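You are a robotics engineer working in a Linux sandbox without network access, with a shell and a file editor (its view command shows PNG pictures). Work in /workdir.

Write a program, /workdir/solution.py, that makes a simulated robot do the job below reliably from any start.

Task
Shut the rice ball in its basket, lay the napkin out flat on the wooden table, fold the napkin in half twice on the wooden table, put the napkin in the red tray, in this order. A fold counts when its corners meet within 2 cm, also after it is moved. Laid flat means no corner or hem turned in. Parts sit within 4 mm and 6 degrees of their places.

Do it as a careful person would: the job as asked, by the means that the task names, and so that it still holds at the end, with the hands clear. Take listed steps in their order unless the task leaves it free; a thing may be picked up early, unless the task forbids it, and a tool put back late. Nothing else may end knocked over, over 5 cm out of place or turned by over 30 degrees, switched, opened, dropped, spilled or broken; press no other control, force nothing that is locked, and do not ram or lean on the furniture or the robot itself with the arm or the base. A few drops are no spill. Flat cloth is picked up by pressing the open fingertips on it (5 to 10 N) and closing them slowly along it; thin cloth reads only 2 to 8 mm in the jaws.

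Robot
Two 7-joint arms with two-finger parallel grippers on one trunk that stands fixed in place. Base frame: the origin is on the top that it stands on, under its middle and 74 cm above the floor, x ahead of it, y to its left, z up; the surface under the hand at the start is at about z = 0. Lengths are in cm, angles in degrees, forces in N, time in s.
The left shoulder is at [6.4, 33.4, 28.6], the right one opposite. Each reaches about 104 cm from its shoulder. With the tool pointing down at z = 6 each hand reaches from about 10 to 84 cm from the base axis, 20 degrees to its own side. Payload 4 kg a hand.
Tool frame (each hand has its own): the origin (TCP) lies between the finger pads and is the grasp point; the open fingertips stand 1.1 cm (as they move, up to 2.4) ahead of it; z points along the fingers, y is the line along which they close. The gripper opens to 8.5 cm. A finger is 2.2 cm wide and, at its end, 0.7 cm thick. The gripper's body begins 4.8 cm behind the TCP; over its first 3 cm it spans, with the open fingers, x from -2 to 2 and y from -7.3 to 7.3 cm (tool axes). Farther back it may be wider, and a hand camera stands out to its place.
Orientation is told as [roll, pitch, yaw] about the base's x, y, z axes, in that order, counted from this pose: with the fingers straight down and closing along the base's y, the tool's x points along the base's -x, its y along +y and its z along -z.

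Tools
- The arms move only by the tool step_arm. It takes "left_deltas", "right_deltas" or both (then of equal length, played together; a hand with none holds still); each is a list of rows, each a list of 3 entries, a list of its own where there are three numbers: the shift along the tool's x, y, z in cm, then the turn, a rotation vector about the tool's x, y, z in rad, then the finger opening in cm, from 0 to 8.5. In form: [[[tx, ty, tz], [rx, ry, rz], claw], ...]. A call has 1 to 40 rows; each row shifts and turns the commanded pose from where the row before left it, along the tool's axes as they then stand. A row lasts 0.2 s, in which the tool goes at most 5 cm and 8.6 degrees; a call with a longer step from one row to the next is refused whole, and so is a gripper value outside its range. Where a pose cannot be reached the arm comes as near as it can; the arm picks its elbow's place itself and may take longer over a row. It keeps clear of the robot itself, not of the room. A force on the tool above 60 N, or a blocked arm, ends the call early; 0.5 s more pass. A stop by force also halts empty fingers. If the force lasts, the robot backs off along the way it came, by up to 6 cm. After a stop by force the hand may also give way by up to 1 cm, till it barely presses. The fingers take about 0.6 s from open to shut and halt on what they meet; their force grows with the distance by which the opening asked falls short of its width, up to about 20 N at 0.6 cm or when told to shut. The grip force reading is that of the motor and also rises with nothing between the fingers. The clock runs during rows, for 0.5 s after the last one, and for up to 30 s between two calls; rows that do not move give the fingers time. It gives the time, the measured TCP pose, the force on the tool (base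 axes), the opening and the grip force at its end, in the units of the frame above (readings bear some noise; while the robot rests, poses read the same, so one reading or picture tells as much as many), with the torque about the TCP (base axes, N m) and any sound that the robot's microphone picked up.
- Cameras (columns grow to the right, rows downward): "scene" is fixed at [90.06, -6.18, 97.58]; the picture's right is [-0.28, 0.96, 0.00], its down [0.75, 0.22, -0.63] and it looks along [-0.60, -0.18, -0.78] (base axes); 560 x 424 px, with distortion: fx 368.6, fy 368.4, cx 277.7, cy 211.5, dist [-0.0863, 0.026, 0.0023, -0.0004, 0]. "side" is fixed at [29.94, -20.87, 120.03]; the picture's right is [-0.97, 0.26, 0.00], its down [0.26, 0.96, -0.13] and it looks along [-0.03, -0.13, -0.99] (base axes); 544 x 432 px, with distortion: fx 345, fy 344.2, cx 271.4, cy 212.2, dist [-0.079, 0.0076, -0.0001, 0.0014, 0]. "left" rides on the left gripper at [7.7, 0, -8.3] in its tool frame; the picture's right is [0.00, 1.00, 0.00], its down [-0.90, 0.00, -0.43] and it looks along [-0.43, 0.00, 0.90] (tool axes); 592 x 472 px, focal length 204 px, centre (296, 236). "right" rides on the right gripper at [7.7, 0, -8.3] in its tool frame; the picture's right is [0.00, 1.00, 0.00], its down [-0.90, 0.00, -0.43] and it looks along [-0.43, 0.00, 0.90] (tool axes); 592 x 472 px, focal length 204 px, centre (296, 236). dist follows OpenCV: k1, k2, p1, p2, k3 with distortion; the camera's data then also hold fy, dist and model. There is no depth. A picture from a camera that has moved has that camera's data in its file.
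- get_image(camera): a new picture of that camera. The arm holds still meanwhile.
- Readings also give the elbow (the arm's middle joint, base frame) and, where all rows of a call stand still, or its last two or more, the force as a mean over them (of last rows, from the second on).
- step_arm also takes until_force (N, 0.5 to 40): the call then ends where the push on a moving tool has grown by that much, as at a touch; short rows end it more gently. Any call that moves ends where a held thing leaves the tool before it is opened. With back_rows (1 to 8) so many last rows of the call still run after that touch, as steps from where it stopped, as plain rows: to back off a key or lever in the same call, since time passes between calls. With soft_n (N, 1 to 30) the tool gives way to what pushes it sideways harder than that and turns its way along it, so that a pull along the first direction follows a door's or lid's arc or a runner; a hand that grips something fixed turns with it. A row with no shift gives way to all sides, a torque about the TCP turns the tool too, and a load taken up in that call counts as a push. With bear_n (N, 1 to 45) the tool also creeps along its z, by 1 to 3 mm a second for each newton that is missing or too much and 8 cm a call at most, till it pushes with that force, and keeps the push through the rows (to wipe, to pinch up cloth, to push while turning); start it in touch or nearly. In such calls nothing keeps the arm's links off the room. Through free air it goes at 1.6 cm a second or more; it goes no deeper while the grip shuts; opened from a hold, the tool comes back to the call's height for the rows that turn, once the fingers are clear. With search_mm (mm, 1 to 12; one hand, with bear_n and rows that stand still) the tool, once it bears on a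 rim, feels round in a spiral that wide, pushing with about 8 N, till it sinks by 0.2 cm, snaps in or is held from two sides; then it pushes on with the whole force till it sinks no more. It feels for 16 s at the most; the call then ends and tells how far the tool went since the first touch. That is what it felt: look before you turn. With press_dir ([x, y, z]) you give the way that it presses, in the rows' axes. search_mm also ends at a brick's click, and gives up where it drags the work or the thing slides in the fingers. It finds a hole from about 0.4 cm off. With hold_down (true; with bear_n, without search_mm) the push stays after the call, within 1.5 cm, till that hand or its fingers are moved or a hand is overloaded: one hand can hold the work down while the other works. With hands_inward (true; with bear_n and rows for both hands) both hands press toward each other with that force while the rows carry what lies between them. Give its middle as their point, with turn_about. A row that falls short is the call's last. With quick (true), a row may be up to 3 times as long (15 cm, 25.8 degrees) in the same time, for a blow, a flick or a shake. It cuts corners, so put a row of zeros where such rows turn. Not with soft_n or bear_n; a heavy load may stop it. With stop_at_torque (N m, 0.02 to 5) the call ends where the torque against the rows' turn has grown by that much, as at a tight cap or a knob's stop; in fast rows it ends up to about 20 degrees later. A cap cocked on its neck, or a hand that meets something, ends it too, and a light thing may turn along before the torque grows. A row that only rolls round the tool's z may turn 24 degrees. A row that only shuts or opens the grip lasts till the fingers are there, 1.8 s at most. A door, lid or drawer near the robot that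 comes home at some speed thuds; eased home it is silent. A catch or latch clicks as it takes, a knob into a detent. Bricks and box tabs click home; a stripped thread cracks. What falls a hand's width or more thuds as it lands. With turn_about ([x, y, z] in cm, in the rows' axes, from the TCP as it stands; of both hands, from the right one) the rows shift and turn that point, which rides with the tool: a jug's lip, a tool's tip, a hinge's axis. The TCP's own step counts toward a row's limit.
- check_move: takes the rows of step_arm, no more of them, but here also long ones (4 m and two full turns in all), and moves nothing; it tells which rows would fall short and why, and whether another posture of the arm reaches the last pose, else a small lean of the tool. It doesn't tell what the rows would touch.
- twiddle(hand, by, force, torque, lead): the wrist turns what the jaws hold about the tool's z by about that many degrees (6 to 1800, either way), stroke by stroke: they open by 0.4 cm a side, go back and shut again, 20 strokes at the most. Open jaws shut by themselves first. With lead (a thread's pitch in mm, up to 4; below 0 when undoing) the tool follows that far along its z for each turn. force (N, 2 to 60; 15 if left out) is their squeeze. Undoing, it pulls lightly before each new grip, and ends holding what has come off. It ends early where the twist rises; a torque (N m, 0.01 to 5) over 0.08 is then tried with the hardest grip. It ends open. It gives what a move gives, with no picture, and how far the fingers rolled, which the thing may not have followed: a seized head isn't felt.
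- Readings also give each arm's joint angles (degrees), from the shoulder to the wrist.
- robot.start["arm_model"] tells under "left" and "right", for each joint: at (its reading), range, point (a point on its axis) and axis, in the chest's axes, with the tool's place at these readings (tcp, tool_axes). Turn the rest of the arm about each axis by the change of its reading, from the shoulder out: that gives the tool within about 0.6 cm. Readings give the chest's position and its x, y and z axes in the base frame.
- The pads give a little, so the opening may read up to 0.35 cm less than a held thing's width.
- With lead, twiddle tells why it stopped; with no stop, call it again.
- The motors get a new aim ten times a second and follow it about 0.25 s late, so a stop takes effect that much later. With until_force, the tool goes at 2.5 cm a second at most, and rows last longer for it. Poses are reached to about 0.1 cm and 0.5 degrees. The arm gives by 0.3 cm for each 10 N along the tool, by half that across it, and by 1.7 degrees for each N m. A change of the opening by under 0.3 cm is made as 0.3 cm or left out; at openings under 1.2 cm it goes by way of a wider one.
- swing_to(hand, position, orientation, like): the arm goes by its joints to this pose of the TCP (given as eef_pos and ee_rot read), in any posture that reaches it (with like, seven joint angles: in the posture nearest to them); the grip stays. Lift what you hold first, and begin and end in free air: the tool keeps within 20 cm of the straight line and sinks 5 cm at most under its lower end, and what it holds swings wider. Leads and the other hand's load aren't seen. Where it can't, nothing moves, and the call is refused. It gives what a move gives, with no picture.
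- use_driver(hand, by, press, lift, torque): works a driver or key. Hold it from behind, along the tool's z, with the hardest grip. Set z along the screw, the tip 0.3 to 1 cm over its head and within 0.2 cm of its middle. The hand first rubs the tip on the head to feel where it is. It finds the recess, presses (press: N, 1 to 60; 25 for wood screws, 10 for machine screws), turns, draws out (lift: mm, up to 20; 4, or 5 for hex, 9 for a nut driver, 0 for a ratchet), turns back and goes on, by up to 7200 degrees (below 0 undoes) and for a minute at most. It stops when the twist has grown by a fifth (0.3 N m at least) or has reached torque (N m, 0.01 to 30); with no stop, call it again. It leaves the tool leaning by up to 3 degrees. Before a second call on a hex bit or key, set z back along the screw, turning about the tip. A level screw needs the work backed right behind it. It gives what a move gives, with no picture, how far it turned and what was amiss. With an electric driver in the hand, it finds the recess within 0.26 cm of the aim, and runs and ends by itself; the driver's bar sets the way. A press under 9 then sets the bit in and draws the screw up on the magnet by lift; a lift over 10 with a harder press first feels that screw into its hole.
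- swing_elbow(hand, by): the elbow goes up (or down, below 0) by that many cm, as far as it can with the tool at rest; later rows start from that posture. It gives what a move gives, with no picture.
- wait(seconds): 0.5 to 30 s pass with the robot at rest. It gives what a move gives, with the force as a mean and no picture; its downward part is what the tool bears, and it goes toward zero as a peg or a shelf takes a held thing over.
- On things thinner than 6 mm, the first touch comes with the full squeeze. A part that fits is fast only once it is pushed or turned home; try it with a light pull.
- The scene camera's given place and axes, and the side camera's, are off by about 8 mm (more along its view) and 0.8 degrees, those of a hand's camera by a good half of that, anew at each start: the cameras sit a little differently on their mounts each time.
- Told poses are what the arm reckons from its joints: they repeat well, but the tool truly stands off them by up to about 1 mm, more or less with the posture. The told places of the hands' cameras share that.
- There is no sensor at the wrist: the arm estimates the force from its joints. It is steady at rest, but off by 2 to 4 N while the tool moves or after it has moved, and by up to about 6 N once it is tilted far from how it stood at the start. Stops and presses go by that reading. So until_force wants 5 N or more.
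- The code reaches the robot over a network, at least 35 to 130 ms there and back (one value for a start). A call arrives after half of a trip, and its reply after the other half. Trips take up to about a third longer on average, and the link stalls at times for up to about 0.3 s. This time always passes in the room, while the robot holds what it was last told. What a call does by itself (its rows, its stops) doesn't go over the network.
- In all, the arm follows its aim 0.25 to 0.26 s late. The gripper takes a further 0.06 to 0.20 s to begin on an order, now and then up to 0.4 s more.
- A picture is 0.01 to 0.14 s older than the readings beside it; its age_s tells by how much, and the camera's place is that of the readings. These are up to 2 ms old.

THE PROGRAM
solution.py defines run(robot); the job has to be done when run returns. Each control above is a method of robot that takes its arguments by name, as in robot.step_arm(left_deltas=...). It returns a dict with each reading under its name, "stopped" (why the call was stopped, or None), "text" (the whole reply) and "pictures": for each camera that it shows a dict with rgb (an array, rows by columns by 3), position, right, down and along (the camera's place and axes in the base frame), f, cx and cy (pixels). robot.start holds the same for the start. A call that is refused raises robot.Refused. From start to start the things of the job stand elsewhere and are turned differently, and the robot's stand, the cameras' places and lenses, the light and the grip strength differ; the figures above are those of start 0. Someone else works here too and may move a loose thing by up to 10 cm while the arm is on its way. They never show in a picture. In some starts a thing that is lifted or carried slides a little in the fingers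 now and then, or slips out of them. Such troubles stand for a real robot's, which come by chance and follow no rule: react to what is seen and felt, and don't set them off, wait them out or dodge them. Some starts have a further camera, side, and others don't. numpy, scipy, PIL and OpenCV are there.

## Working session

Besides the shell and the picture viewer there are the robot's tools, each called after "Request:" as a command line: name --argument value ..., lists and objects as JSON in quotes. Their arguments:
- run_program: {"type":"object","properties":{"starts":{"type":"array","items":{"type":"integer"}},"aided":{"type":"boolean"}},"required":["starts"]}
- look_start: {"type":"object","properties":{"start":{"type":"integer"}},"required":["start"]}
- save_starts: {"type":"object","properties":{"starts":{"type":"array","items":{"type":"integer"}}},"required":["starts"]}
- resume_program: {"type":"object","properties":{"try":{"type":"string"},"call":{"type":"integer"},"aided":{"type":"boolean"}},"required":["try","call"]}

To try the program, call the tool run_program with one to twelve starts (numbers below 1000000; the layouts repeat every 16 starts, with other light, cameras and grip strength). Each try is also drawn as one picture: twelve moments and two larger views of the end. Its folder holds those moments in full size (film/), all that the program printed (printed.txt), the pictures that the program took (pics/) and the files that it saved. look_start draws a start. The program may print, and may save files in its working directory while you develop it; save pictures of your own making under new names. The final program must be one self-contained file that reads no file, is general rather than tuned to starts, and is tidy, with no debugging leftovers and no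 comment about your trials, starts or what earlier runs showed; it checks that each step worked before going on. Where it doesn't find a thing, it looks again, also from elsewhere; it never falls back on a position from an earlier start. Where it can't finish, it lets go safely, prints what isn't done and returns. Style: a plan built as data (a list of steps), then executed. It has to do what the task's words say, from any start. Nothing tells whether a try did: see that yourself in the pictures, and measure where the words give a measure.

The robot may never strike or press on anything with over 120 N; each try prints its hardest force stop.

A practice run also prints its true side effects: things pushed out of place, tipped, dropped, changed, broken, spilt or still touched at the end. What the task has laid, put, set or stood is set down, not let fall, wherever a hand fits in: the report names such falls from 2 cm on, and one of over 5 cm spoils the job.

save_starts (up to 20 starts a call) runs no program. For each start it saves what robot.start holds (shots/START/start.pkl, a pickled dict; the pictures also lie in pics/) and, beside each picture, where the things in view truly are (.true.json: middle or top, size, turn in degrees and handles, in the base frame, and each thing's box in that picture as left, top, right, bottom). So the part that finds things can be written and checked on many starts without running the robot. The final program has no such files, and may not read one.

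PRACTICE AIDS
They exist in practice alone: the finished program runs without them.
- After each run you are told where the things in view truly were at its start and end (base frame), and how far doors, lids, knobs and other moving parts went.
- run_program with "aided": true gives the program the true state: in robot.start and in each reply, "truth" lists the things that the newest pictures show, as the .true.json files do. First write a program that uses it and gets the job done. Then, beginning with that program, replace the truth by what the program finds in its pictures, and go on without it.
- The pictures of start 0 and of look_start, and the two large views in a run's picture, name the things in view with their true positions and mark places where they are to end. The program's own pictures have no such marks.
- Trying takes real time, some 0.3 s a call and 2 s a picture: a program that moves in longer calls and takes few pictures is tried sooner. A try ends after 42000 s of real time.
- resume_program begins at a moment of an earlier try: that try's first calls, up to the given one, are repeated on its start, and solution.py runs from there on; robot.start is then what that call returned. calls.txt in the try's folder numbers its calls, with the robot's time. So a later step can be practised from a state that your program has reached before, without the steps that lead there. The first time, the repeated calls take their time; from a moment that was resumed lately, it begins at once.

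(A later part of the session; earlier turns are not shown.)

```bash
cd /workdir && cat src/50_cloth_hands* src/60_job* src/65_basket*
```

```text
# ---------------------------------------------------------------- handling cloth

EMPTY, CRAMMED = 0.08, 1.6      # the jaws read less with no cloth in them, and more only with something else

# The opening at the start of a pinch, how hard the fingertips bear on the cloth, and the steps in which they close.
Pinch = namedtuple("Pinch", "opening press step")
DEEP = Pinch(5.0, 9.0, 0.6)
FINE = Pinch(3.2, 13.0, 0.33)
CORNER = Pinch(6.0, 6.0, 0.5)


def holding(rig, hands):
    return all(EMPTY < rig.gap(h) < CRAMMED for h in hands)


def hover(rig, grips, opening, height=2.5):
    return rig.travel_all({h: g.shifted(z=height) for h, g in grips.items()}, gap=opening)


def touch_down(rig, grips, opening):
    """Brings the fingertips just above the cloth; gives what each hand's force reads there."""
    shorter = 1.3 * (opening / 8.5) ** 3
    rig.sweep({h: [g.shifted(z=0.4 - shorter)] for h, g in grips.items()}, 2.5, gap=opening)
    return {h: float(np.clip(rig.force(h)[2], -2.0, 5.0)) for h in grips}


def pinch(rig, grips, kind, drifts=None):
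    """From above: presses the open fingertips down and closes them, while each hand moves by its drift.

    The jaws shut fully only when they are off the table, so it ends with a slight lift.
    """
    bias = touch_down(rig, grips, kind.opening)
    force = kind.press + float(np.mean(list(bias.values())))
    gaps = [*np.arange(kind.opening - kind.step, 1.19, -kind.step), 0.0]
    rig.fingers(grips, [kind.opening] * 5, bear_n=force)
    rig.fingers(grips, gaps, drifts, bear_n=force)
    rig.fingers(grips, [0.0], bear_n=force)
    rig.sweep({h: [rig.pose(h).shifted(z=0.5)] for h in grips}, 0.6)
    log('   PINCH', [rig.gap(h) for h in grips], 'bias', list(bias.values())); nap('pinched')  #DEV
    return holding(rig, grips)


def stroke(rig, spots, shift):
    """Presses the fingertips lightly on the cloth and draws it along the table, the hands parting a little."""
    apart = 0.4 * unit(spots["left"] - spots["right"])
    shifts, grips = {"left": shift + apart, "right": shift - apart}, {}
    for hand, spot in spots.items():
        yaw = rig.pick_yaw(hand, spot, 0.0)
        lean = max((rig.reachable(hand, at, 0.0, yaw).lean for at in (spot, spot + shift)), key=np.linalg.norm)
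        grips[hand] = tip_pose(spot, 0.0, yaw, lean)
    hover(rig, grips, 2.0)
    force = 4.0 + float(np.mean(list(touch_down(rig, grips, 2.0).values())))
    rig.fingers(HANDS, [2.0] * 6, bear_n=force)
    rig.play(rig.rows({h: [rig.pose(h).shifted(shifts[h])] for h in HANDS}, 1.0), bear_n=force)
    rig.rise(HANDS, 6.0)
    nap('stroked')  #DEV


def let_go(rig, hands):
    rig.fingers(hands, [2.0, 3.5, 5.0])
    rig.rise(hands)


def drop_cloth(rig):
    """Lowers whatever cloth is in the jaws to the table, lets go of it and leaves both hands in free air."""
    hands = [h for h in HANDS if rig.asked[h] < 1.0]
    high = {h: [rig.reachable(h, rig.pose(h).tips, 1.5, rig.pose(h).yaw, level=False)] for h in hands
            if holding(rig, [h]) and rig.pose(h).tips[2] > 2.5}
    if high:
        rig.sweep(high, 2.5, until_force=8.0)
    if hands:
        let_go(rig, hands)


def carry(rig, stations, speed):
    """Moves both hands as they stand; a station gives the place midway between their fingertips, and the height."""
    held = {h: rig.pose(h) for h in HANDS}
    middle = between_hands(rig)
    return rig.sweep({h: [tip_pose(at.tips[:2] + place - middle, height, at.yaw, at.lean) for place, height in stations]
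                      for h, at in held.items()}, speed)


def between_hands(rig):
    return np.mean([rig.pose(h).tips[:2] for h in HANDS], axis=0)


class Pair:
    """Both hands, with the cloth hanging from the line between them.

    The line's heading runs from the left hand to the right one. A hand keeps its angle
    to that line, unless it is given the angle that it is to take.
    """

    def __init__(self, rig, **angles):
        self.rig = rig
        self.measure()
        self.yaws = {h: rig.pose(h).yaw - self.line for h in HANDS}
        for hand, angle in angles.items():
            self.yaws[hand] += wrap(angle - self.yaws[hand], 180.0)

    def measure(self):
        a, b = (self.rig.pose(h).tips for h in HANDS)
        self.middle, self.height = (a + b)[:2] / 2, (a + b)[2] / 2
        self.line, self.width = wrap(heading(b - a) + 90.0) - 90.0, dist(a, b)

    def poses(self, middle, height, line=None, width=None):
        line, width = self.line if line is None else line, width or self.width
        return {h: self.rig.reachable(h, middle - side * toward(line) * width / 2, height, line + self.yaws[h], level=False)
                for h, side in zip(HANDS, (1, -1))}

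    def sweep(self, stations, speed, **options):
        arrived = self.rig.sweep({h: [poses[h] for poses in stations] for h in HANDS}, speed, **options)
        self.measure()
        return arrived

    def hang(self, middle, height, line, width):
        """Lifts the cloth and carries it to where it is to be laid from."""
        stations = [{h: self.rig.pose(h).shifted(z=0.12 * height) for h in HANDS}]
        for moved, risen, widened in ((0.3, 0.6, 0.5), (0.7, 0.95, 1.0), (1.0, 1.0, 1.0)):
            stations.append(self.poses(self.middle + (middle - self.middle) * moved, height * risen,
                                       self.line + (line - self.line) * moved,
                                       self.width + (width - self.width) * widened))
        arrived = self.sweep(stations, 3.5)
        for hand in HANDS:
            self.rig.raise_elbow(hand)
        nap('hung')  #DEV
        return arrived

    def tighten(self, most):
        """Draws the hands apart till the cloth is taut between them."""
        self.sweep([self.poses(self.middle, self.height, width=most)], 0.4, until_force=6.0)
        log('   TIGHT to', self.width, 'most', most, str(self.rig.state['stopped'])[:30], [self.rig.gap(h) for h in HANDS])  #DEV
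        if self.rig.state["stopped"]:
            self.width -= 1.0

    def follow(self, way, path, speed=3.0):
        """Moves to the line's left (way 1) or right, along a path of distances and heights."""
        ahead = left_of(toward(self.line)) * way
        arrived = self.sweep([self.poses(self.middle + ahead * gone, height) for gone, height in path], speed)
        nap('laid')  #DEV
        return arrived

    def lay(self, way, run, end=0.3, speed=3.0):
        """Brushes the hanging hem over the table and lays the rest down after it."""
        top = self.height
        return self.follow(way, ((5.0, top - 2.8), ((run + 3.5) / 2, (top + end) / 2 - 0.3), (run - 1.5, end + 2.2), (run, end)), speed)


# ---------------------------------------------------------------- looking about

class Job:
    """The robot, and what it has found out about the things on the table."""

    def __init__(self, robot):
        self.rig = Rig(robot)
        self.table = self.tray = self.tray_home = self.cloth = self.depth = None
        self.places = {}
        self.layings = 0

    def picture_over(self, hand, xy, height, yaw=None, lean=5.0):
        self.rig.travel(hand, self.rig.look_pose(hand, xy, height, yaw, lean))
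        return self.rig.picture(hand)

    def rest_pose(self, hand):
        """A place at the hand's own side, out of the other's way and view."""
        xy = (37.0, 27.0 if hand == "left" else -36.0)
        return pose(xy, 24.0, self.rig.free_yaw(hand, xy))

    def rest(self, hand):
        if dist(self.rig.pose(hand).p, self.rest_pose(hand).p) > 2.0:
            self.rig.travel(hand, self.rest_pose(hand))

    def lookouts(self):
        """Spots from above which, taken together, the right hand's camera sees the table; the nearest first."""
        front, right = self.table.front, self.table.right
        spots = [(front - 13.0, right + 26.0), (front - 38.0, right + 18.0), (front - 20.0, right + 55.0),
                 (front - 20.0, right + 88.0)]
        return sorted(np.array(spots), key=lambda spot: dist(spot, self.rig.pose("right").p[:2]))

    def cloth_in(self, picture, centre, half, z=0.1, beside_tray=True, least=60.0):
        view = TopView(picture, centre, half, z)
        allowed = self.table.holds(view.grid, -0.1)
        for arm in self.rig.arms.values():
            allowed &= np.linalg.norm(view.grid - arm.base, axis=-1) > 7.0
        tray = self.tray.covers(view.grid, 0.7)
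        cloth = Cloth.find(view, allowed & ~tray if beside_tray else allowed, least, tray)
        show(cloth)  #DEV
        return cloth

    def view_cloth(self, centre, height, half, z=0.1, hand="right", yaw=None, **options):
        """Looks down on the napkin with one hand's camera, the other hand being out of the way."""
        rig = self.rig
        above = rig.look_pose(hand, centre, height, rig.free_yaw(hand, centre, 90) if yaw is None else yaw)
        rig.travel_all({OTHER[hand]: self.rest_pose(OTHER[hand]), hand: above})
        self.cloth = self.cloth_in(rig.picture(hand), centre, half, z, **options)
        if self.cloth:
            self.places["napkin"] = self.cloth.middle
        return self.cloth

    def cloth_below(self, hand, z=0.1):
        """The part of the napkin around the place that the hand hovers over."""
        return self.cloth_in(self.rig.picture(hand), self.rig.pose(hand).tips, 11.0, z, least=12.0)

    def has_room(self, spot):
        """Whether the open jaws can be pressed on the table there."""
        return bool(self.table.holds(spot, -0.3) and spot[1] > self.table.right + 9.0 and not self.tray.covers(spot, 4.0)
                    and all(dist(spot, arm.base) > 13.0 for arm in self.rig.arms.values())
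                    and dist(spot, self.places.get("basket", (np.inf, 0.0))) > 12.0)

    @property
    def tray_place(self):
        """Where the tray stands while the napkin is worked on: in front of the left arm."""
        return np.array([self.table.front - 19.0, min(27.5, self.table.left - TRAY / 2 - 2.0)])

    @property
    def work_place(self):
        """The middle of the clear part of the table, where the napkin is laid out."""
        return np.array([self.table.front - 20.5, self.tray_place[1] - 34.5])


def calibrate(rig, hand):
    """Finds how the hand's camera sits on its mount, from two pictures that agree."""
    found, spot = [], rig.arms[hand].base + (26.0, -8.0)
    for shift, z in ((0.0, 13.0), (3.0, 15.0), (0.0, 18.0), (6.0, 17.0), (3.0, 22.0)):
        rig.travel(hand, pose(spot + (shift, 0.0), z, 90.0), gap=8.5)
        error = mount_error(rig.picture(hand), rig.pose(hand), rig.gap(hand))
        log('   CAL', hand, None if error is None else np.round(error * 10))  #DEV
        if error is not None:
            agreeing = [e for e in found if dist(e, error) < 0.15]
            if agreeing:
                rig.mounts[hand] += (agreeing[0] + error) / 2
                return
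            found.append(error)
    if found:
        rig.mounts[hand] += np.median(found, axis=0)


def look_about(job):
    """Calibrates both hand cameras and finds the table's edges and the tray."""
    for hand in HANDS:
        calibrate(job.rig, hand)
    for spot, height in (((40.0, 18.0), 46.0), ((44.0, 20.0), 38.0), ((40.0, 8.0), 50.0), ((46.0, 14.0), 42.0)):
        picture = job.picture_over("left", spot, height, 180.0)
        job.table = job.table or find_table(picture)
        job.tray = job.table and find_tray(picture, job.table, spot, 40.0)
        log('   TABLE', job.table and np.array(job.table) - TRUTH.get('wooden table', {}).get('top', [0, 0])[:2] - [39.85, 69.5])  #DEV
        if job.tray:
            return True
    return False


# ---------------------------------------------------------------- the tray

def look_at_tray(job):
    last = job.tray.middle
    for shift, height in (((2.0, -6.0), 38.0), ((4.0, -10.0), 46.0), ((4.0, -20.0), 46.0), ((10.0, -2.0), 46.0)):
        spot = np.maximum(np.minimum(last + shift, (50.0, job.table.left - 20.0)), (36.0, -12.0))
        tray = find_tray(job.picture_over("left", spot, height, 180.0), job.table, last, 32.0)
        log('   TRAY', tray and tray.middle, tray and tray.turn, TRUTH.get('red tray', {}).get('centre'), TRUTH.get('red tray', {}).get('yaw'))  #DEV
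        if tray:
            job.tray = tray
            return tray
    raise Failed("the tray is not to be seen")


def slide_tray(job, goal, within):
    """Takes the tray by its rim and slides it along the table, till it is seen to stand at the goal."""
    rig = job.rig
    if rig.pose("right").p[1] > -34.0:
        job.rest("right")
    for attempt in range(5):
        tray = look_at_tray(job)
        turn = wrap(goal.turn - tray.turn, 90.0)
        if dist(tray.middle, goal.middle) < within and abs(turn) < 4.0:
            return True
        if attempt < 4 and rig.travel("left", tray.rim_pose(6.5), gap=3.2, over=10.0):
            if rig.go("left", tray.rim_pose(3.4), speed=2.5, until_force=12.0):
                rig.fingers(["left"], [0.0, 0.0])
                if rig.gap("left") > 0.15:
                    job.tray_home = job.tray_home or tray
                    halfway = (min(tray.middle[0], goal.middle[0]), (tray.middle[1] + goal.middle[1]) / 2)
                    way = Tray(np.array(halfway), tray.turn + turn / 2), Tray(goal.middle, tray.turn + turn)
                    rig.go("left", *[at.rim_pose(3.4) for at in way], speed=3.0)
                    job.tray = goal
                rig.fingers(["left"], [2.5])
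            rig.rise(["left"])
    return False


def make_room(job):
    return slide_tray(job, Tray(job.tray_place, 0.0), 1.5)


def return_tray(job):
    return job.tray_home is None or slide_tray(job, job.tray_home, 1.5)


# ---------------------------------------------------------------- the rice ball, the basket and its lid

BALL_GRIP = 4.6          # height of the TCP over the foot of a ball that it holds
KNOB_GRIP = 6.6          # and over the lower edge of the lid
SEEN_FROM = {"rice ball": 24.0, "lid": 26.0, "basket": 27.0}


def find_thing(name, picture, table, centre, half):
    if name == "basket":
        return find_basket(picture, table, centre, half)
    if name == "rice ball":
        return find_ball(picture, table, centre, half)
    for foot in (BOARD / 2, LID_SEAT, BASKET_RIM):
        place = find_lid(picture, table, centre, half, foot)
        if place is not None:
            return place
    return None


def locate(job, name):
    """Where a thing stands, and a picture from straight above it; it is sought all over if need be."""
    for lookout in [None] + job.lookouts():
        if lookout is not None:
            picture = job.picture_over("right", lookout, 44.0)
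            seen = {thing: find_thing(thing, picture, job.table, lookout, 28.0) for thing in SEEN_FROM}
            job.places.update({thing: place for thing, place in seen.items() if place is not None})
        place = job.places.pop(name, None)
        for _ in range(3):
            if place is None:
                break
            picture = job.picture_over("right", place, SEEN_FROM[name], lean=0.0)
            guess, place = place, find_thing(name, picture, job.table, place, 13.0)
            log('   SEEN', name, None if place is None else (place - truth_of(name)) * 10)  #DEV
            if place is not None and dist(place, guess) < 1.5:
                job.places[name] = place
                return place, picture
    raise Failed("the %s is not to be seen" % name)


def grip_yaw(job, name, wanted):
    """A heading for taking a thing: the open jaws clear of the others, and as wanted if it can be."""
    arm, now, place = job.rig.arms["right"], job.rig.pose("right").yaw, job.places[name]
    others = [p for thing, p in job.places.items() if dist(p, place) > 5.0]

    def worth(yaw):
        jaws = place + np.outer(np.linspace(-7.3, 7.3, 9), toward(yaw + 90.0))
        room = min([0.0] + [np.linalg.norm(jaws - other, axis=1).min() - 7.0 for other in others])
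        wrist = min([30.0] + [arm.wrist_room(pose(p, 5.0, yaw)) for p in (place, job.places.get("basket", place))])
        askew = 0.0 if wanted is None else abs(wrap(yaw - wanted, 180.0))
        return 50.0 * room + 10.0 * wrist - askew - 0.05 * abs(yaw - now)

    return max(np.arange(-90.0, 400.0, 5.0), key=worth)


def reach_for(job, name, grip, opening):
    """Lowers the open jaws round a thing, if it is still there; tells whether they got there without a touch."""
    rig = job.rig
    rig.travel("right", grip.at_height(15.0), gap=opening)
    seen = find_thing(name, rig.picture("right"), job.table, grip.p[:2], 6.0)
    if seen is None or dist(seen, grip.p[:2]) > 1.3:
        return None
    rig.go("right", grip, speed=2.5, until_force=7.0)
    return not rig.state["stopped"]


def squeeze_ball(rig):
    """Closes the jaws in small steps till they just hold the soft ball."""
    for gap in np.arange(2 * BALL_RADIUS, 2 * BALL_RADIUS - 1.0, -0.15):
        rig.fingers(["right"], [gap + 0.45, gap, gap])
        if rig.state["right_grasp_force"] > 6.5:
            rig.wait(0.5)
            if rig.state["right_grasp_force"] > 6.0:
                return True
    return False


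def set_down(rig, hand):
    """Lowers what the hand holds till it stands on something, and lets go."""
    rig.go(hand, rig.pose(hand).at_height(SHUT_TIP + 1.0), speed=2.5, until_force=6.0)
    rig.fingers([hand], [min(8.5, rig.gap(hand) + 0.6)] * 2)
    rig.rise([hand], 12.0)


def ball_in_basket(job):
    basket, picture = locate(job, "basket")
    ball = find_ball(picture, job.table, basket, 7.0, BASKET_FLOOR)
    return ball is not None and dist(ball, basket) < 1.8


def put_ball_in_basket(job):
    rig = job.rig
    if "basket" not in job.places:
        locate(job, "basket")
    ball, picture = locate(job, "rice ball")
    share, board = board_under(picture, job.table, ball, BALL_RADIUS + 0.85)
    foot = BOARD * np.clip((share - 0.24) / 0.25, 0.0, 1.0)
    grip = pose(ball, foot + BALL_GRIP, grip_yaw(job, "rice ball", board if 0.15 < share < 0.6 else None))
    log('   BALL share', share, 'foot', float(foot), TRUTH.get('sticky rice ball', {}).get('centre'), TRUTH.get('sticky rice ball', {}).get('tilt'))  #DEV
    if not (reach_for(job, "rice ball", grip, 7.5) and squeeze_ball(rig)):
        rig.go("right", grip.at_height(15.0), gap=7.5)
        return False
    log('   GRIP', rig.asked['right'], rig.gap('right'), rig.state['right_grasp_force'])  #DEV
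    rig.go("right", grip.at_height(15.5), speed=3.0)
    for _ in range(3):
        if rig.state["right_grasp_force"] < 2.5:
            break
        over = pose(locate(job, "basket")[0], 15.5, rig.pose("right").yaw)
        rig.go("right", over, speed=3.0)
        if rig.state["right_grasp_force"] < 2.5:
            break
        # Any deeper, the rim would wedge the fingers together and crush the ball.
        lowest = BASKET_RIM + 1.9 + 0.5 * (rig.gap("right") - 5.2)
        rig.go("right", over.at_height(lowest), speed=0.5, until_force=5.0)
        log('   IN z', rig.pose('right').p[2], rig.state['stopped'], rig.state['right_grasp_force'])  #DEV
        if rig.pose("right").p[2] < lowest + 0.8:
            rig.fingers(["right"], [rig.gap("right") + 0.4] * 2)
            rig.go("right", over, speed=2.0)
            break
        rig.go("right", over, speed=3.0)
    else:
        rig.go("right", grip.at_height(15.5), speed=3.0)
        set_down(rig, "right")
    rig.fingers(["right"], [7.5])
    return ball_in_basket(job)


def holds_lid(rig):
    return abs(rig.gap("right") - 2 * KNOB_RADIUS) < 0.4


def basket_is_shut(job):
    basket = job.places["basket"]
    picture = job.picture_over("right", basket, 29.0, lean=0.0)
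    lid = find_lid(picture, job.table, basket, 8.0, LID_SEAT)
    log('   SHUT', None if lid is None else (lid - basket) * 10, TRUTH.get('woven lid', {}).get('centre'), TRUTH.get('woven lid', {}).get('tilt'))  #DEV
    return lid is not None and dist(lid, basket) < 1.2


def seat_lid(job):
    """Lowers the held lid onto the basket and feels it into place."""
    rig = job.rig
    over = pose(locate(job, "basket")[0], BASKET_RIM + KNOB_GRIP + 3.5, rig.pose("right").yaw)
    rig.go("right", over, over.shifted(z=-2.2), speed=3.0)
    if not holds_lid(rig):
        return False
    seated = LID_SEAT + KNOB_GRIP
    rig.go("right", over.at_height(seated - 1.8), speed=0.5, until_force=6.0)
    touched = bool(rig.state["stopped"])
    log('   SEAT', rig.pose('right').p[2], rig.state['stopped'])  #DEV
    if touched and holds_lid(rig) and rig.pose("right").p[2] > seated + 0.3:
        rig.fingers(["right"], [0.0] * 8, bear_n=8.0, search_mm=8)
        log('   SEAT search', rig.pose('right').p[2], rig.state['stopped'])  #DEV
    if touched and rig.pose("right").p[2] < seated + 1.0:
        return True
    rig.go("right", over, speed=3.0)
    return False


def shut_basket(job):
    rig = job.rig
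    lid, picture = locate(job, "lid")
    share, board = board_under(picture, job.table, lid, LID_RADIUS + 1.1)
    grip = pose(lid, KNOB_GRIP + 0.75 * BOARD * min(1.0, share / 0.12),
                grip_yaw(job, "lid", board + 90.0 if share > 0.03 else None))
    log('   LID share', share, TRUTH.get('woven lid', {}).get('centre'), TRUTH.get('woven lid', {}).get('tilt'))  #DEV
    clear = reach_for(job, "lid", grip, 5.0)
    if clear is None:
        return False
    if not clear:
        rig.go("right", rig.pose("right").shifted(z=0.4))
    rig.fingers(["right"], [0.0] * 3)
    seated = False
    if holds_lid(rig):
        rig.go("right", grip.at_height(BASKET_RIM + KNOB_GRIP + 3.5), speed=3.0)
        seated = any(holds_lid(rig) and seat_lid(job) for _ in range(3))
    if holds_lid(rig) and not seated:
        rig.go("right", grip.at_height(rig.pose("right").p[2]), speed=3.0)
        set_down(rig, "right")
    rig.fingers(["right"], [5.0] * 2)
    rig.rise(["right"], 7.0)
    return seated and basket_is_shut(job)
```

```bash
cd /workdir && cat src/80_folds* src/90_plan*
```

```text
# ---------------------------------------------------------------- folding the napkin and putting it away

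FOLD_LINE = -10.5        # the y at which the folded napkin is to lie
STRIP = NAPKIN + 0.4     # the length of the outline after the first fold
OVERHANG = 2.6           # how far that strip stands out over the table's edge to be taken
EDGE_ROOM = 1.5          # how far beyond that edge the middle of the fingertips is then
HOLD = 2.3               # how far in from the strip's side they reach
STACK_HOLD = 3.2         # and from the side of the twice folded napkin

# The second fold: the share of the way gone, the fingertips' height, the hands' roll, and their slant.
TURN_OVER = ((0.02, 2.8, 15.0, 60.0), (0.16, 7.3, 45.0, 63.0), (0.33, 10.0, 70.0, 66.0), (0.5, 10.5, 92.0, 66.0),
             (0.67, 9.7, 115.0, 66.0), (0.85, 6.5, 145.0, 58.0), (0.97, 2.6, 170.0, 47.0), (1.0, 1.1, 180.0, 44.0))

# Into the tray: how far the fingertips are ahead of their first or last place, their height, roll and slant.
LIFT_OFF = ((-0.5, 3.0, 15.0, 60.0), (-5.0, 10.0, 45.0, 58.0), (-12.0, 16.0, 60.0, 55.0), (-16.0, 20.5, 70.0, 52.0))
LAY_DOWN = ((-18.5, 20.0, 70.0, 52.0), (-17.0, 16.5, 70.0, 52.0), (-13.5, 13.8, 60.0, 50.0), (-7.5, 9.0, 40.0, 46.0),
            (-1.8, 3.8, 12.0, 42.0), (0.0, 1.9, 0.0, 40.0))


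def measures(cloth, lengths, widths):
    """Whether the outline is a quadrangle with its sides along x and along y within these ranges."""
    if cloth is None:
        return False
    rear, front = cloth.ends()
    along, across = np.linalg.norm(front - rear, axis=1), [dist(*rear), dist(*front)]
    log('   SIDES', along, np.array(across), 'fill %.3f' % (cloth.area / np.mean(along) / np.mean(across))); mismatch('')  #DEV
    return (lengths[0] < min(along) and max(along) < lengths[1] and widths[0] < min(across) and max(across) < widths[1]
            and 0.93 < cloth.area / np.mean(along) / np.mean(across) < 1.13)


def pinch_middle_line(job, hung):
    """Pinches up both ends of the line that is to be the crease; tells whether both pinches sit on it."""
    rig, grips = job.rig, {}
    ends = Weave(job.cloth).middle_line(2.0)
    line = heading(ends[1] - ends[0])
    for hand, end in zip(HANDS, ends):
        later = [hung + (-SIDE[hand] * NAPKIN / 2, gone) for gone in (0.0, -NAPKIN * 0.7)]
        grips[hand] = rig.reachable(hand, end, 0.0, rig.pick_yaw(hand, end, line, -line, later))
    if not hover(rig, grips, FINE.opening):
        return False
    for hand in HANDS:
        at = rig.pose(hand)
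        offset = crease_offset(rig.picture(hand), at, 0.0)
        log('   HOVER', hand, offset)  #DEV
        grips[hand] = at.shifted(offset).at_height(grips[hand].p[2])
    pinch(rig, grips, FINE)
    errors = [np.linalg.norm(crease_offset(rig.picture(h), rig.pose(h), 1.6)) for h in HANDS]
    log('   ERR', np.array(errors) * 10)  #DEV
    if max(errors) < 0.4 and all(EMPTY < rig.gap(h) < 0.6 for h in HANDS):
        return True
    rig.fingers(HANDS, [3.0])
    rig.rise(HANDS, 4.0)
    aside = toward(line - 90.0)
    stroke(rig, {h: g.tips[:2] + 12.0 * aside for h, g in grips.items()}, 3.0 * aside)
    return False


def fold_once(job):
    """Lifts the napkin by its middle line, so that the halves hang together, and lays it down to the right."""
    rig, run = job.rig, 24.0
    hung = np.array([job.work_place[0], FOLD_LINE - NAPKIN / 4 + 1.0 + run])
    for _ in range(4):
        if pinch_middle_line(job, hung):
            break
        cloth = job.view_cloth(job.cloth.middle, 46.0, 26.0)
        if cloth is None or cloth.area < 0.9 * NAPKIN ** 2 or len(Weave(cloth).marks) < 70:
            return False
    else:
        return False
    pair, height = Pair(rig), (NAPKIN - FINE.opening) / 2 + 2.4
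    pair.hang(pair.middle, height, pair.line, pair.width + 0.3)
    pair.sweep([pair.poses(pair.middle + (hung - pair.middle) * share, height, pair.line * (1 - share))
                for share in np.linspace(0.2, 1.0, 5)], 3.0)
    for hand in HANDS:
        rig.raise_elbow(hand)
    rig.wait(1.0)
    pair.lay(-1, run, 0.4, speed=2.2)
    rig.fingers(HANDS, [1.5])
    rig.sweep({h: [rig.pose(h).shifted((0.0, -ahead), up) for ahead, up in ((1.5, 1.5), (3.0, 5.0), (3.0, 12.0))]
               for h in HANDS}, 2.5, gap=2.5)
    stack('strip')  #DEV
    return measures(view_strip(job, np.array([hung[0], FOLD_LINE])), (33.5, 36.9), (16.0, 18.6))


def view_strip(job, centre):
    """Looks at the once folded napkin, and measures the table's edge beside it."""
    cloth = job.view_cloth(centre, 32.0, 25.0, 0.2, yaw=270.0)
    if cloth:
        beside = np.r_[cloth.outline[:, 1].min() - np.arange(1.5, 6.0, 0.2), cloth.outline[:, 1].max() + np.arange(1.5, 6.0, 0.2)]
        job.table = job.table._replace(front=front_edge(cloth.view.picture, job.table, beside))
        log('   MARK edge', job.table.front - TRUTH.get('wooden table', {}).get('top', [0])[0] - 39.85)  #DEV
    return cloth


def sides_of(cloth, length):
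    """By hand, the rear end of each side of the folded napkin and its front end, even if that overhangs."""
    sides = {}
    for hand, rear, front in zip(HANDS, *cloth.ends()):
        along, aside = ((cloth.outline - rear) @ way for way in (unit(front - rear), left_of(unit(front - rear))))
        near_front = (abs(aside) < 2.0) & (abs(along - dist(rear, front) + 2.5) < 1.5)
        way = unit(np.median(cloth.outline[near_front], axis=0) - rear) if near_front.any() else unit(front - rear)
        sides[hand] = rear, rear + way * length
    return sides


def slide_to_edge(job):
    """Strokes the strip along its crease, till its front end stands out over the table's edge."""
    for _ in range(4):
        if not measures(job.cloth, (30.5, 36.9), (16.0, 18.8)):
            return False
        (_, hem_front), (rear, front) = sides_of(job.cloth, STRIP).values()
        way, shift = unit(front - rear), job.table.front + OVERHANG - (hem_front[0] + front[0]) / 2
        log('   MARK shift', float(shift), hem_front, front)  #DEV
        if abs(front[0] - hem_front[0]) > 2.0:
            return False
        if abs(shift) < 0.35:
            return True
        inside = 1.2 * left_of(way)
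        stroke(job.rig, {"left": rear + 8.0 * way + inside, "right": front - 7.0 * way + inside}, np.array([shift, 0.0]))
        view_strip(job, np.array([job.table.front + OVERHANG - STRIP / 2, job.cloth.middle[1]]))
    return False


def flank_pose(rig, hand, xy, height, way, roll, slant):
    """Fingertips at xy, slanting in from the hand's side of a strip that runs along way, and rolled about themselves.

    They point a little toward the strip's middle, which keeps the knuckles off the table's edge.
    """
    arm, side = rig.arms[hand], SIDE[hand]
    for back in np.arange(12.0 * np.cos(np.radians(roll)), 40.0, 2.0):
        turned = heading(way) - side * back
        at = pose(xy, height, turned - side * roll, toward(turned - side * 90.0) * slant)
        at = at._replace(p=at.p - at.axes[:, 2] * SHUT_TIP)
        if dist(arm.elbow(at)[0], arm.shoulder) > 26.0:
            break
    return at


class Flanks:
    """Both hands at the sides of the napkin's overhanging end, which they take by its faces."""

    def __init__(self, job, length, hold):
        self.rig, self.sides = job.rig, sides_of(job.cloth, length)
        self.way = unit(sum(front - rear for rear, front in self.sides.values()))
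        self.out = {h: SIDE[h] * left_of(self.way) for h in HANDS}
        self.spots = {h: front - self.way * (front[0] - job.table.front - EDGE_ROOM) - self.out[h] * hold
                      for h, (_, front) in self.sides.items()}

    def follow(self, stations, speed=1.5, **options):
        """Moves through stations, each of which gives the fingertips' places by hand, their height, roll and slant."""
        return self.rig.sweep({h: [flank_pose(self.rig, h, spots[h], height, self.way, roll, slant)
                                   for spots, height, roll, slant in stations] for h in HANDS}, speed, **options)

    def beside(self, ahead, aside):
        return {h: spot + self.way * ahead + self.out[h] * aside for h, spot in self.spots.items()}

    def take(self):
        rig = self.rig
        above = {h: flank_pose(rig, h, spot, 9.0, self.way, 0.0, 60.0) for h, spot in self.beside(1.0, 4.5).items()}
        if not rig.travel_all(above, gap=6.0):
            return False
        for hand in HANDS:
            rig.tuck_elbow(hand)
        way_in = [(self.beside(ahead, aside), -1.3, 0.0, 60.0) for ahead, aside in ((1.0, 4.5), (0.0, 2.8), (0.0, -1.0))]
        stack('slid'); log('   MARK abs', own())  #DEV
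        if not self.follow(way_in, 2.0, until_force=10.0):
            return False
        rig.fingers(HANDS, np.linspace(5.3, 1.8, 6), {h: np.r_[self.way * 0.2 + self.out[h], 1.3] for h in HANDS})
        rig.fingers(HANDS, [1.2, 0.0, 0.0])
        log('   PINCH', [rig.gap(h) for h in HANDS]); log('   MARK abs', own()); rel(rig, 'held')  #DEV
        return holding(rig, HANDS)

    def release(self):
        """Opens the jaws a little and draws them out to the sides."""
        rig = self.rig
        stack('down'); rel(rig, 'down')  #DEV
        rig.sweep({h: [rig.pose(h).shifted(z=0.5)] for h in HANDS}, 0.3, gap=2.0)
        rig.sweep({h: [rig.pose(h).shifted(self.out[h] * aside, up) for aside, up in ((3.8, 0.0), (5.0, 3.0), (5.0, 10.0))]
                   for h in HANDS}, 1.5)
        stack('free'); log('   MARK abs', own())  #DEV


def fold_again(job):
    """Takes both overhanging corners of the strip by their faces and turns them over onto the rear corners."""
    flanks = Flanks(job, STRIP, HOLD)
    if not flanks.take():
        flanks.release()
        view_strip(job, job.cloth.middle)
        return False
    goals = {h: rear + flanks.way * 0.7 - flanks.out[h] * HOLD for h, (rear, _) in flanks.sides.items()}
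    for part in (TURN_OVER[:5], TURN_OVER[5:6], TURN_OVER[6:7], TURN_OVER[7:]):
        flanks.follow([({h: spot + (goals[h] - spot) * share for h, spot in flanks.spots.items()}, *rest) for share, *rest in part])
        log('   SHOT'); job.rig.picture('left'); job.rig.picture('right')  #DEV
    flanks.release()
    job.places["napkin"] = np.mean(list(goals.values()), axis=0) + flanks.way * NAPKIN / 4
    return True


def check_folds(job):
    """Whether the napkin lies on the table as a neat square of a quarter of its size."""
    for _ in range(2):
        spot = job.places["napkin"]
        if job.view_cloth(spot, 30.0, 22.0, 0.3) is None or dist(job.cloth.middle, spot) < 3.0:
            break
    return measures(job.cloth, (16.0, 18.8), (16.0, 18.8))


def shove(rig, spot, facing, goal):
    """Presses the wide open fingertips on the folded napkin, draws them to the goal, and turns them to face forward."""
    turn = -heading(facing)
    grip = tip_pose(spot, 0.4, rig.pick_yaw("right", spot, -turn, turn, [goal]))
    hover(rig, {"right": grip}, 8.2)
    force = 4.0 + touch_down(rig, {"right": grip}, 8.2)["right"]
    rig.fingers(["right"], [8.2] * 6, bear_n=force)
    at = rig.pose("right")
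    rig.play(rig.rows({"right": [at.shifted(goal - spot)._replace(yaw=at.yaw + turn)]}, 1.0), bear_n=force)
    rig.rise(["right"], 6.0)
    stack('shoved')  #DEV


def turn_to_edge(job):
    """Turns the folded napkin's open side to the front, and slides it out over the table's edge."""
    rear, front = job.cloth.ends()
    job.depth = (dist(*rear) + dist(*front)) / 2
    side, facing = (rear[0] + front[0]) / 2, left_of(unit(front[0] - rear[0]))
    for overhang in (-1.5, OVERHANG, OVERHANG, OVERHANG):
        goal = np.array([job.table.front + overhang, FOLD_LINE])
        shove(job.rig, side - 6.5 * facing, facing, goal - (6.5, 0.0))
        if not measures(view_strip(job, goal - (NAPKIN / 4, 0.0)), (13.0, 19.0), (15.5, 19.0)):
            return False
        (_, left), (_, right) = sides_of(job.cloth, job.depth).values()
        side, facing = (left + right) / 2, left_of(unit(right - left))
        log('   MARK side', side - (job.table.front + OVERHANG, FOLD_LINE), heading(facing))  #DEV
        if abs(side[0] - job.table.front - OVERHANG) < 0.4 and abs(heading(facing)) < 3.0:
            return True
    return False


def bring_tray(job):
    """Slides the tray behind the napkin, which lies at the table's edge."""
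    return slide_tray(job, Tray(np.array([job.table.front - 29.0, 0.0]), 0.0), 1.2)


def put_in_tray(job):
    """Lifts the folded napkin by its open side, so that its corners are held together, and lays it into the tray."""
    flanks = Flanks(job, job.depth, STACK_HOLD)
    if not flanks.take():
        flanks.release()
        return False
    here = np.mean(list(flanks.spots.values()), axis=0)
    there = job.tray.middle + flanks.way * (NAPKIN / 4 - 1.0)

    def stations(origin, path):
        return [({h: spot - here + origin + flanks.way * ahead for h, spot in flanks.spots.items()}, *rest) for ahead, *rest in path]

    flanks.follow(stations(here, LIFT_OFF) + stations(there, LAY_DOWN[:1]), 2.0)
    job.rig.wait(1.0)
    stack('hung'); log('   MARK held', [job.rig.gap(h) for h in HANDS])  #DEV
    flanks.follow(stations(there, LAY_DOWN[1:]), 1.5)
    flanks.release()
    cloth = job.view_cloth(job.tray.middle, 30.0, 22.0, TRAY_FLOOR + 0.3, beside_tray=False)
    stack('tray')  #DEV
    return measures(cloth, (15.5, 19.2), (15.5, 19.2)) and job.tray.covers(cloth.outline).all()


def clear_tray(job):
    """Takes the napkin back to the table, if an attempt that failed has left it on the tray."""
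    rig = job.rig
    if job.layings == 0:
        return True
    job.rest("right")
    cloth = job.view_cloth(job.tray.middle - (0.0, 8.0), 44.0, 28.0, 0.5, "left", beside_tray=False)
    job.cloth = None
    if cloth is None or not job.tray.covers(cloth.outline, 1.0).any():
        return True
    off_rim = job.tray.covers(cloth.view.grid, -4.0) | ~job.tray.covers(cloth.view.grid, 4.0)
    spot = cloth.view.grid.reshape(-1, 2)[(cloth.depth * off_rim).argmax()]
    floor = TRAY_FLOOR if job.tray.covers(spot) else 0.0
    grip = {"left": rig.reachable("left", spot, floor + 0.4, rig.free_yaw("left", spot))}
    if hover(rig, grip, DEEP.opening, 6.0) and pinch(rig, grip, DEEP):
        path = ((spot, 34.0), (job.work_place + (0.0, 8.0), 34.0), (job.work_place - (0.0, 12.0), 2.0))
        rig.go("left", *[tip_pose(place, height, grip["left"].yaw) for place, height in path], speed=3.0)
        job.places["napkin"] = job.work_place
    let_go(rig, ["left"])
    return False


# ---------------------------------------------------------------- the plan

# A step's act tells whether it was seen to work. If not, the plan goes back to the step named
# as back, or tries the same one again, unless the step has failed as often as it may.
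Step = namedtuple("Step", "name act tries back", defaults=[None])

CLEAR_TRAY = "see that the tray is empty"
LAY_OUT = "lay the napkin out flat"
TO_EDGE = "slide the napkin's end over the table's edge"
CHECK_FOLDS = "check both folds"
PLAN = [
    Step("find the table's edges and the tray", look_about, 2),
    Step("put the rice ball in the basket", put_ball_in_basket, 6),
    Step("put the lid on the basket", shut_basket, 6),
    Step(CLEAR_TRAY, clear_tray, 6),
    Step("slide the tray aside", make_room, 2),
    Step(LAY_OUT, lay_out, 14),
    Step("fold the napkin in half", fold_once, 4, LAY_OUT),
    Step(TO_EDGE, slide_to_edge, 4, LAY_OUT),
    Step("fold the napkin in half again", fold_again, 5, TO_EDGE),
    Step(CHECK_FOLDS, check_folds, 4, CLEAR_TRAY),
    Step("turn the napkin's open side to the table's edge", turn_to_edge, 4, CLEAR_TRAY),
    Step("bring the tray", bring_tray, 2),
    Step("put the napkin in the tray", put_in_tray, 5, CLEAR_TRAY),
    Step("slide the tray back", return_tray, 2),
]


def withdraw(job):
    """Sets down whatever is held, returns the tray and takes both hands clear."""
    rig = job.rig
    if rig.gap("right") > max(1.5, rig.asked["right"] + 0.05):
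        set_down(rig, "right")
    drop_cloth(rig)
    return_tray(job)


def run(robot):
    robot = Spy(robot); log('LAYOUT', layout() if 'rice basket' in TRUTH else None)  #DEV
    job, names = Job(robot), [step.name for step in PLAN]
    left, index = [step.tries for step in PLAN], 0
    try:
        while index < len(PLAN):
            step = PLAN[index]
            worked = step.act(job)
            log('STEP', step.act.__name__, worked, 't=%.0f' % job.rig.state['time_s'], 'call', robot.n); worked = verdict(job, step, worked)  #DEV
            left[index] -= not worked
            if not left[index]:
                raise Failed("no try is left")
            index = index + 1 if worked else names.index(step.back or step.name)
        print("Done.")
    except (Failed, robot.Refused) as trouble:
        print("Not done (%s): %s." % (trouble, "; ".join(names[index:])))
        log('FAILED', trouble)  #DEV
        try:
            withdraw(job)
        except (Failed, robot.Refused) as trouble:
            print("The tray is not back in its place (%s)." % trouble)
    job.rig.travel_all({hand: job.rest_pose(hand) for hand in HANDS})
    log('END', 't=%.0f' % job.rig.state['time_s'], 'real', _time.time() - robot.t0)  #DEV
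```

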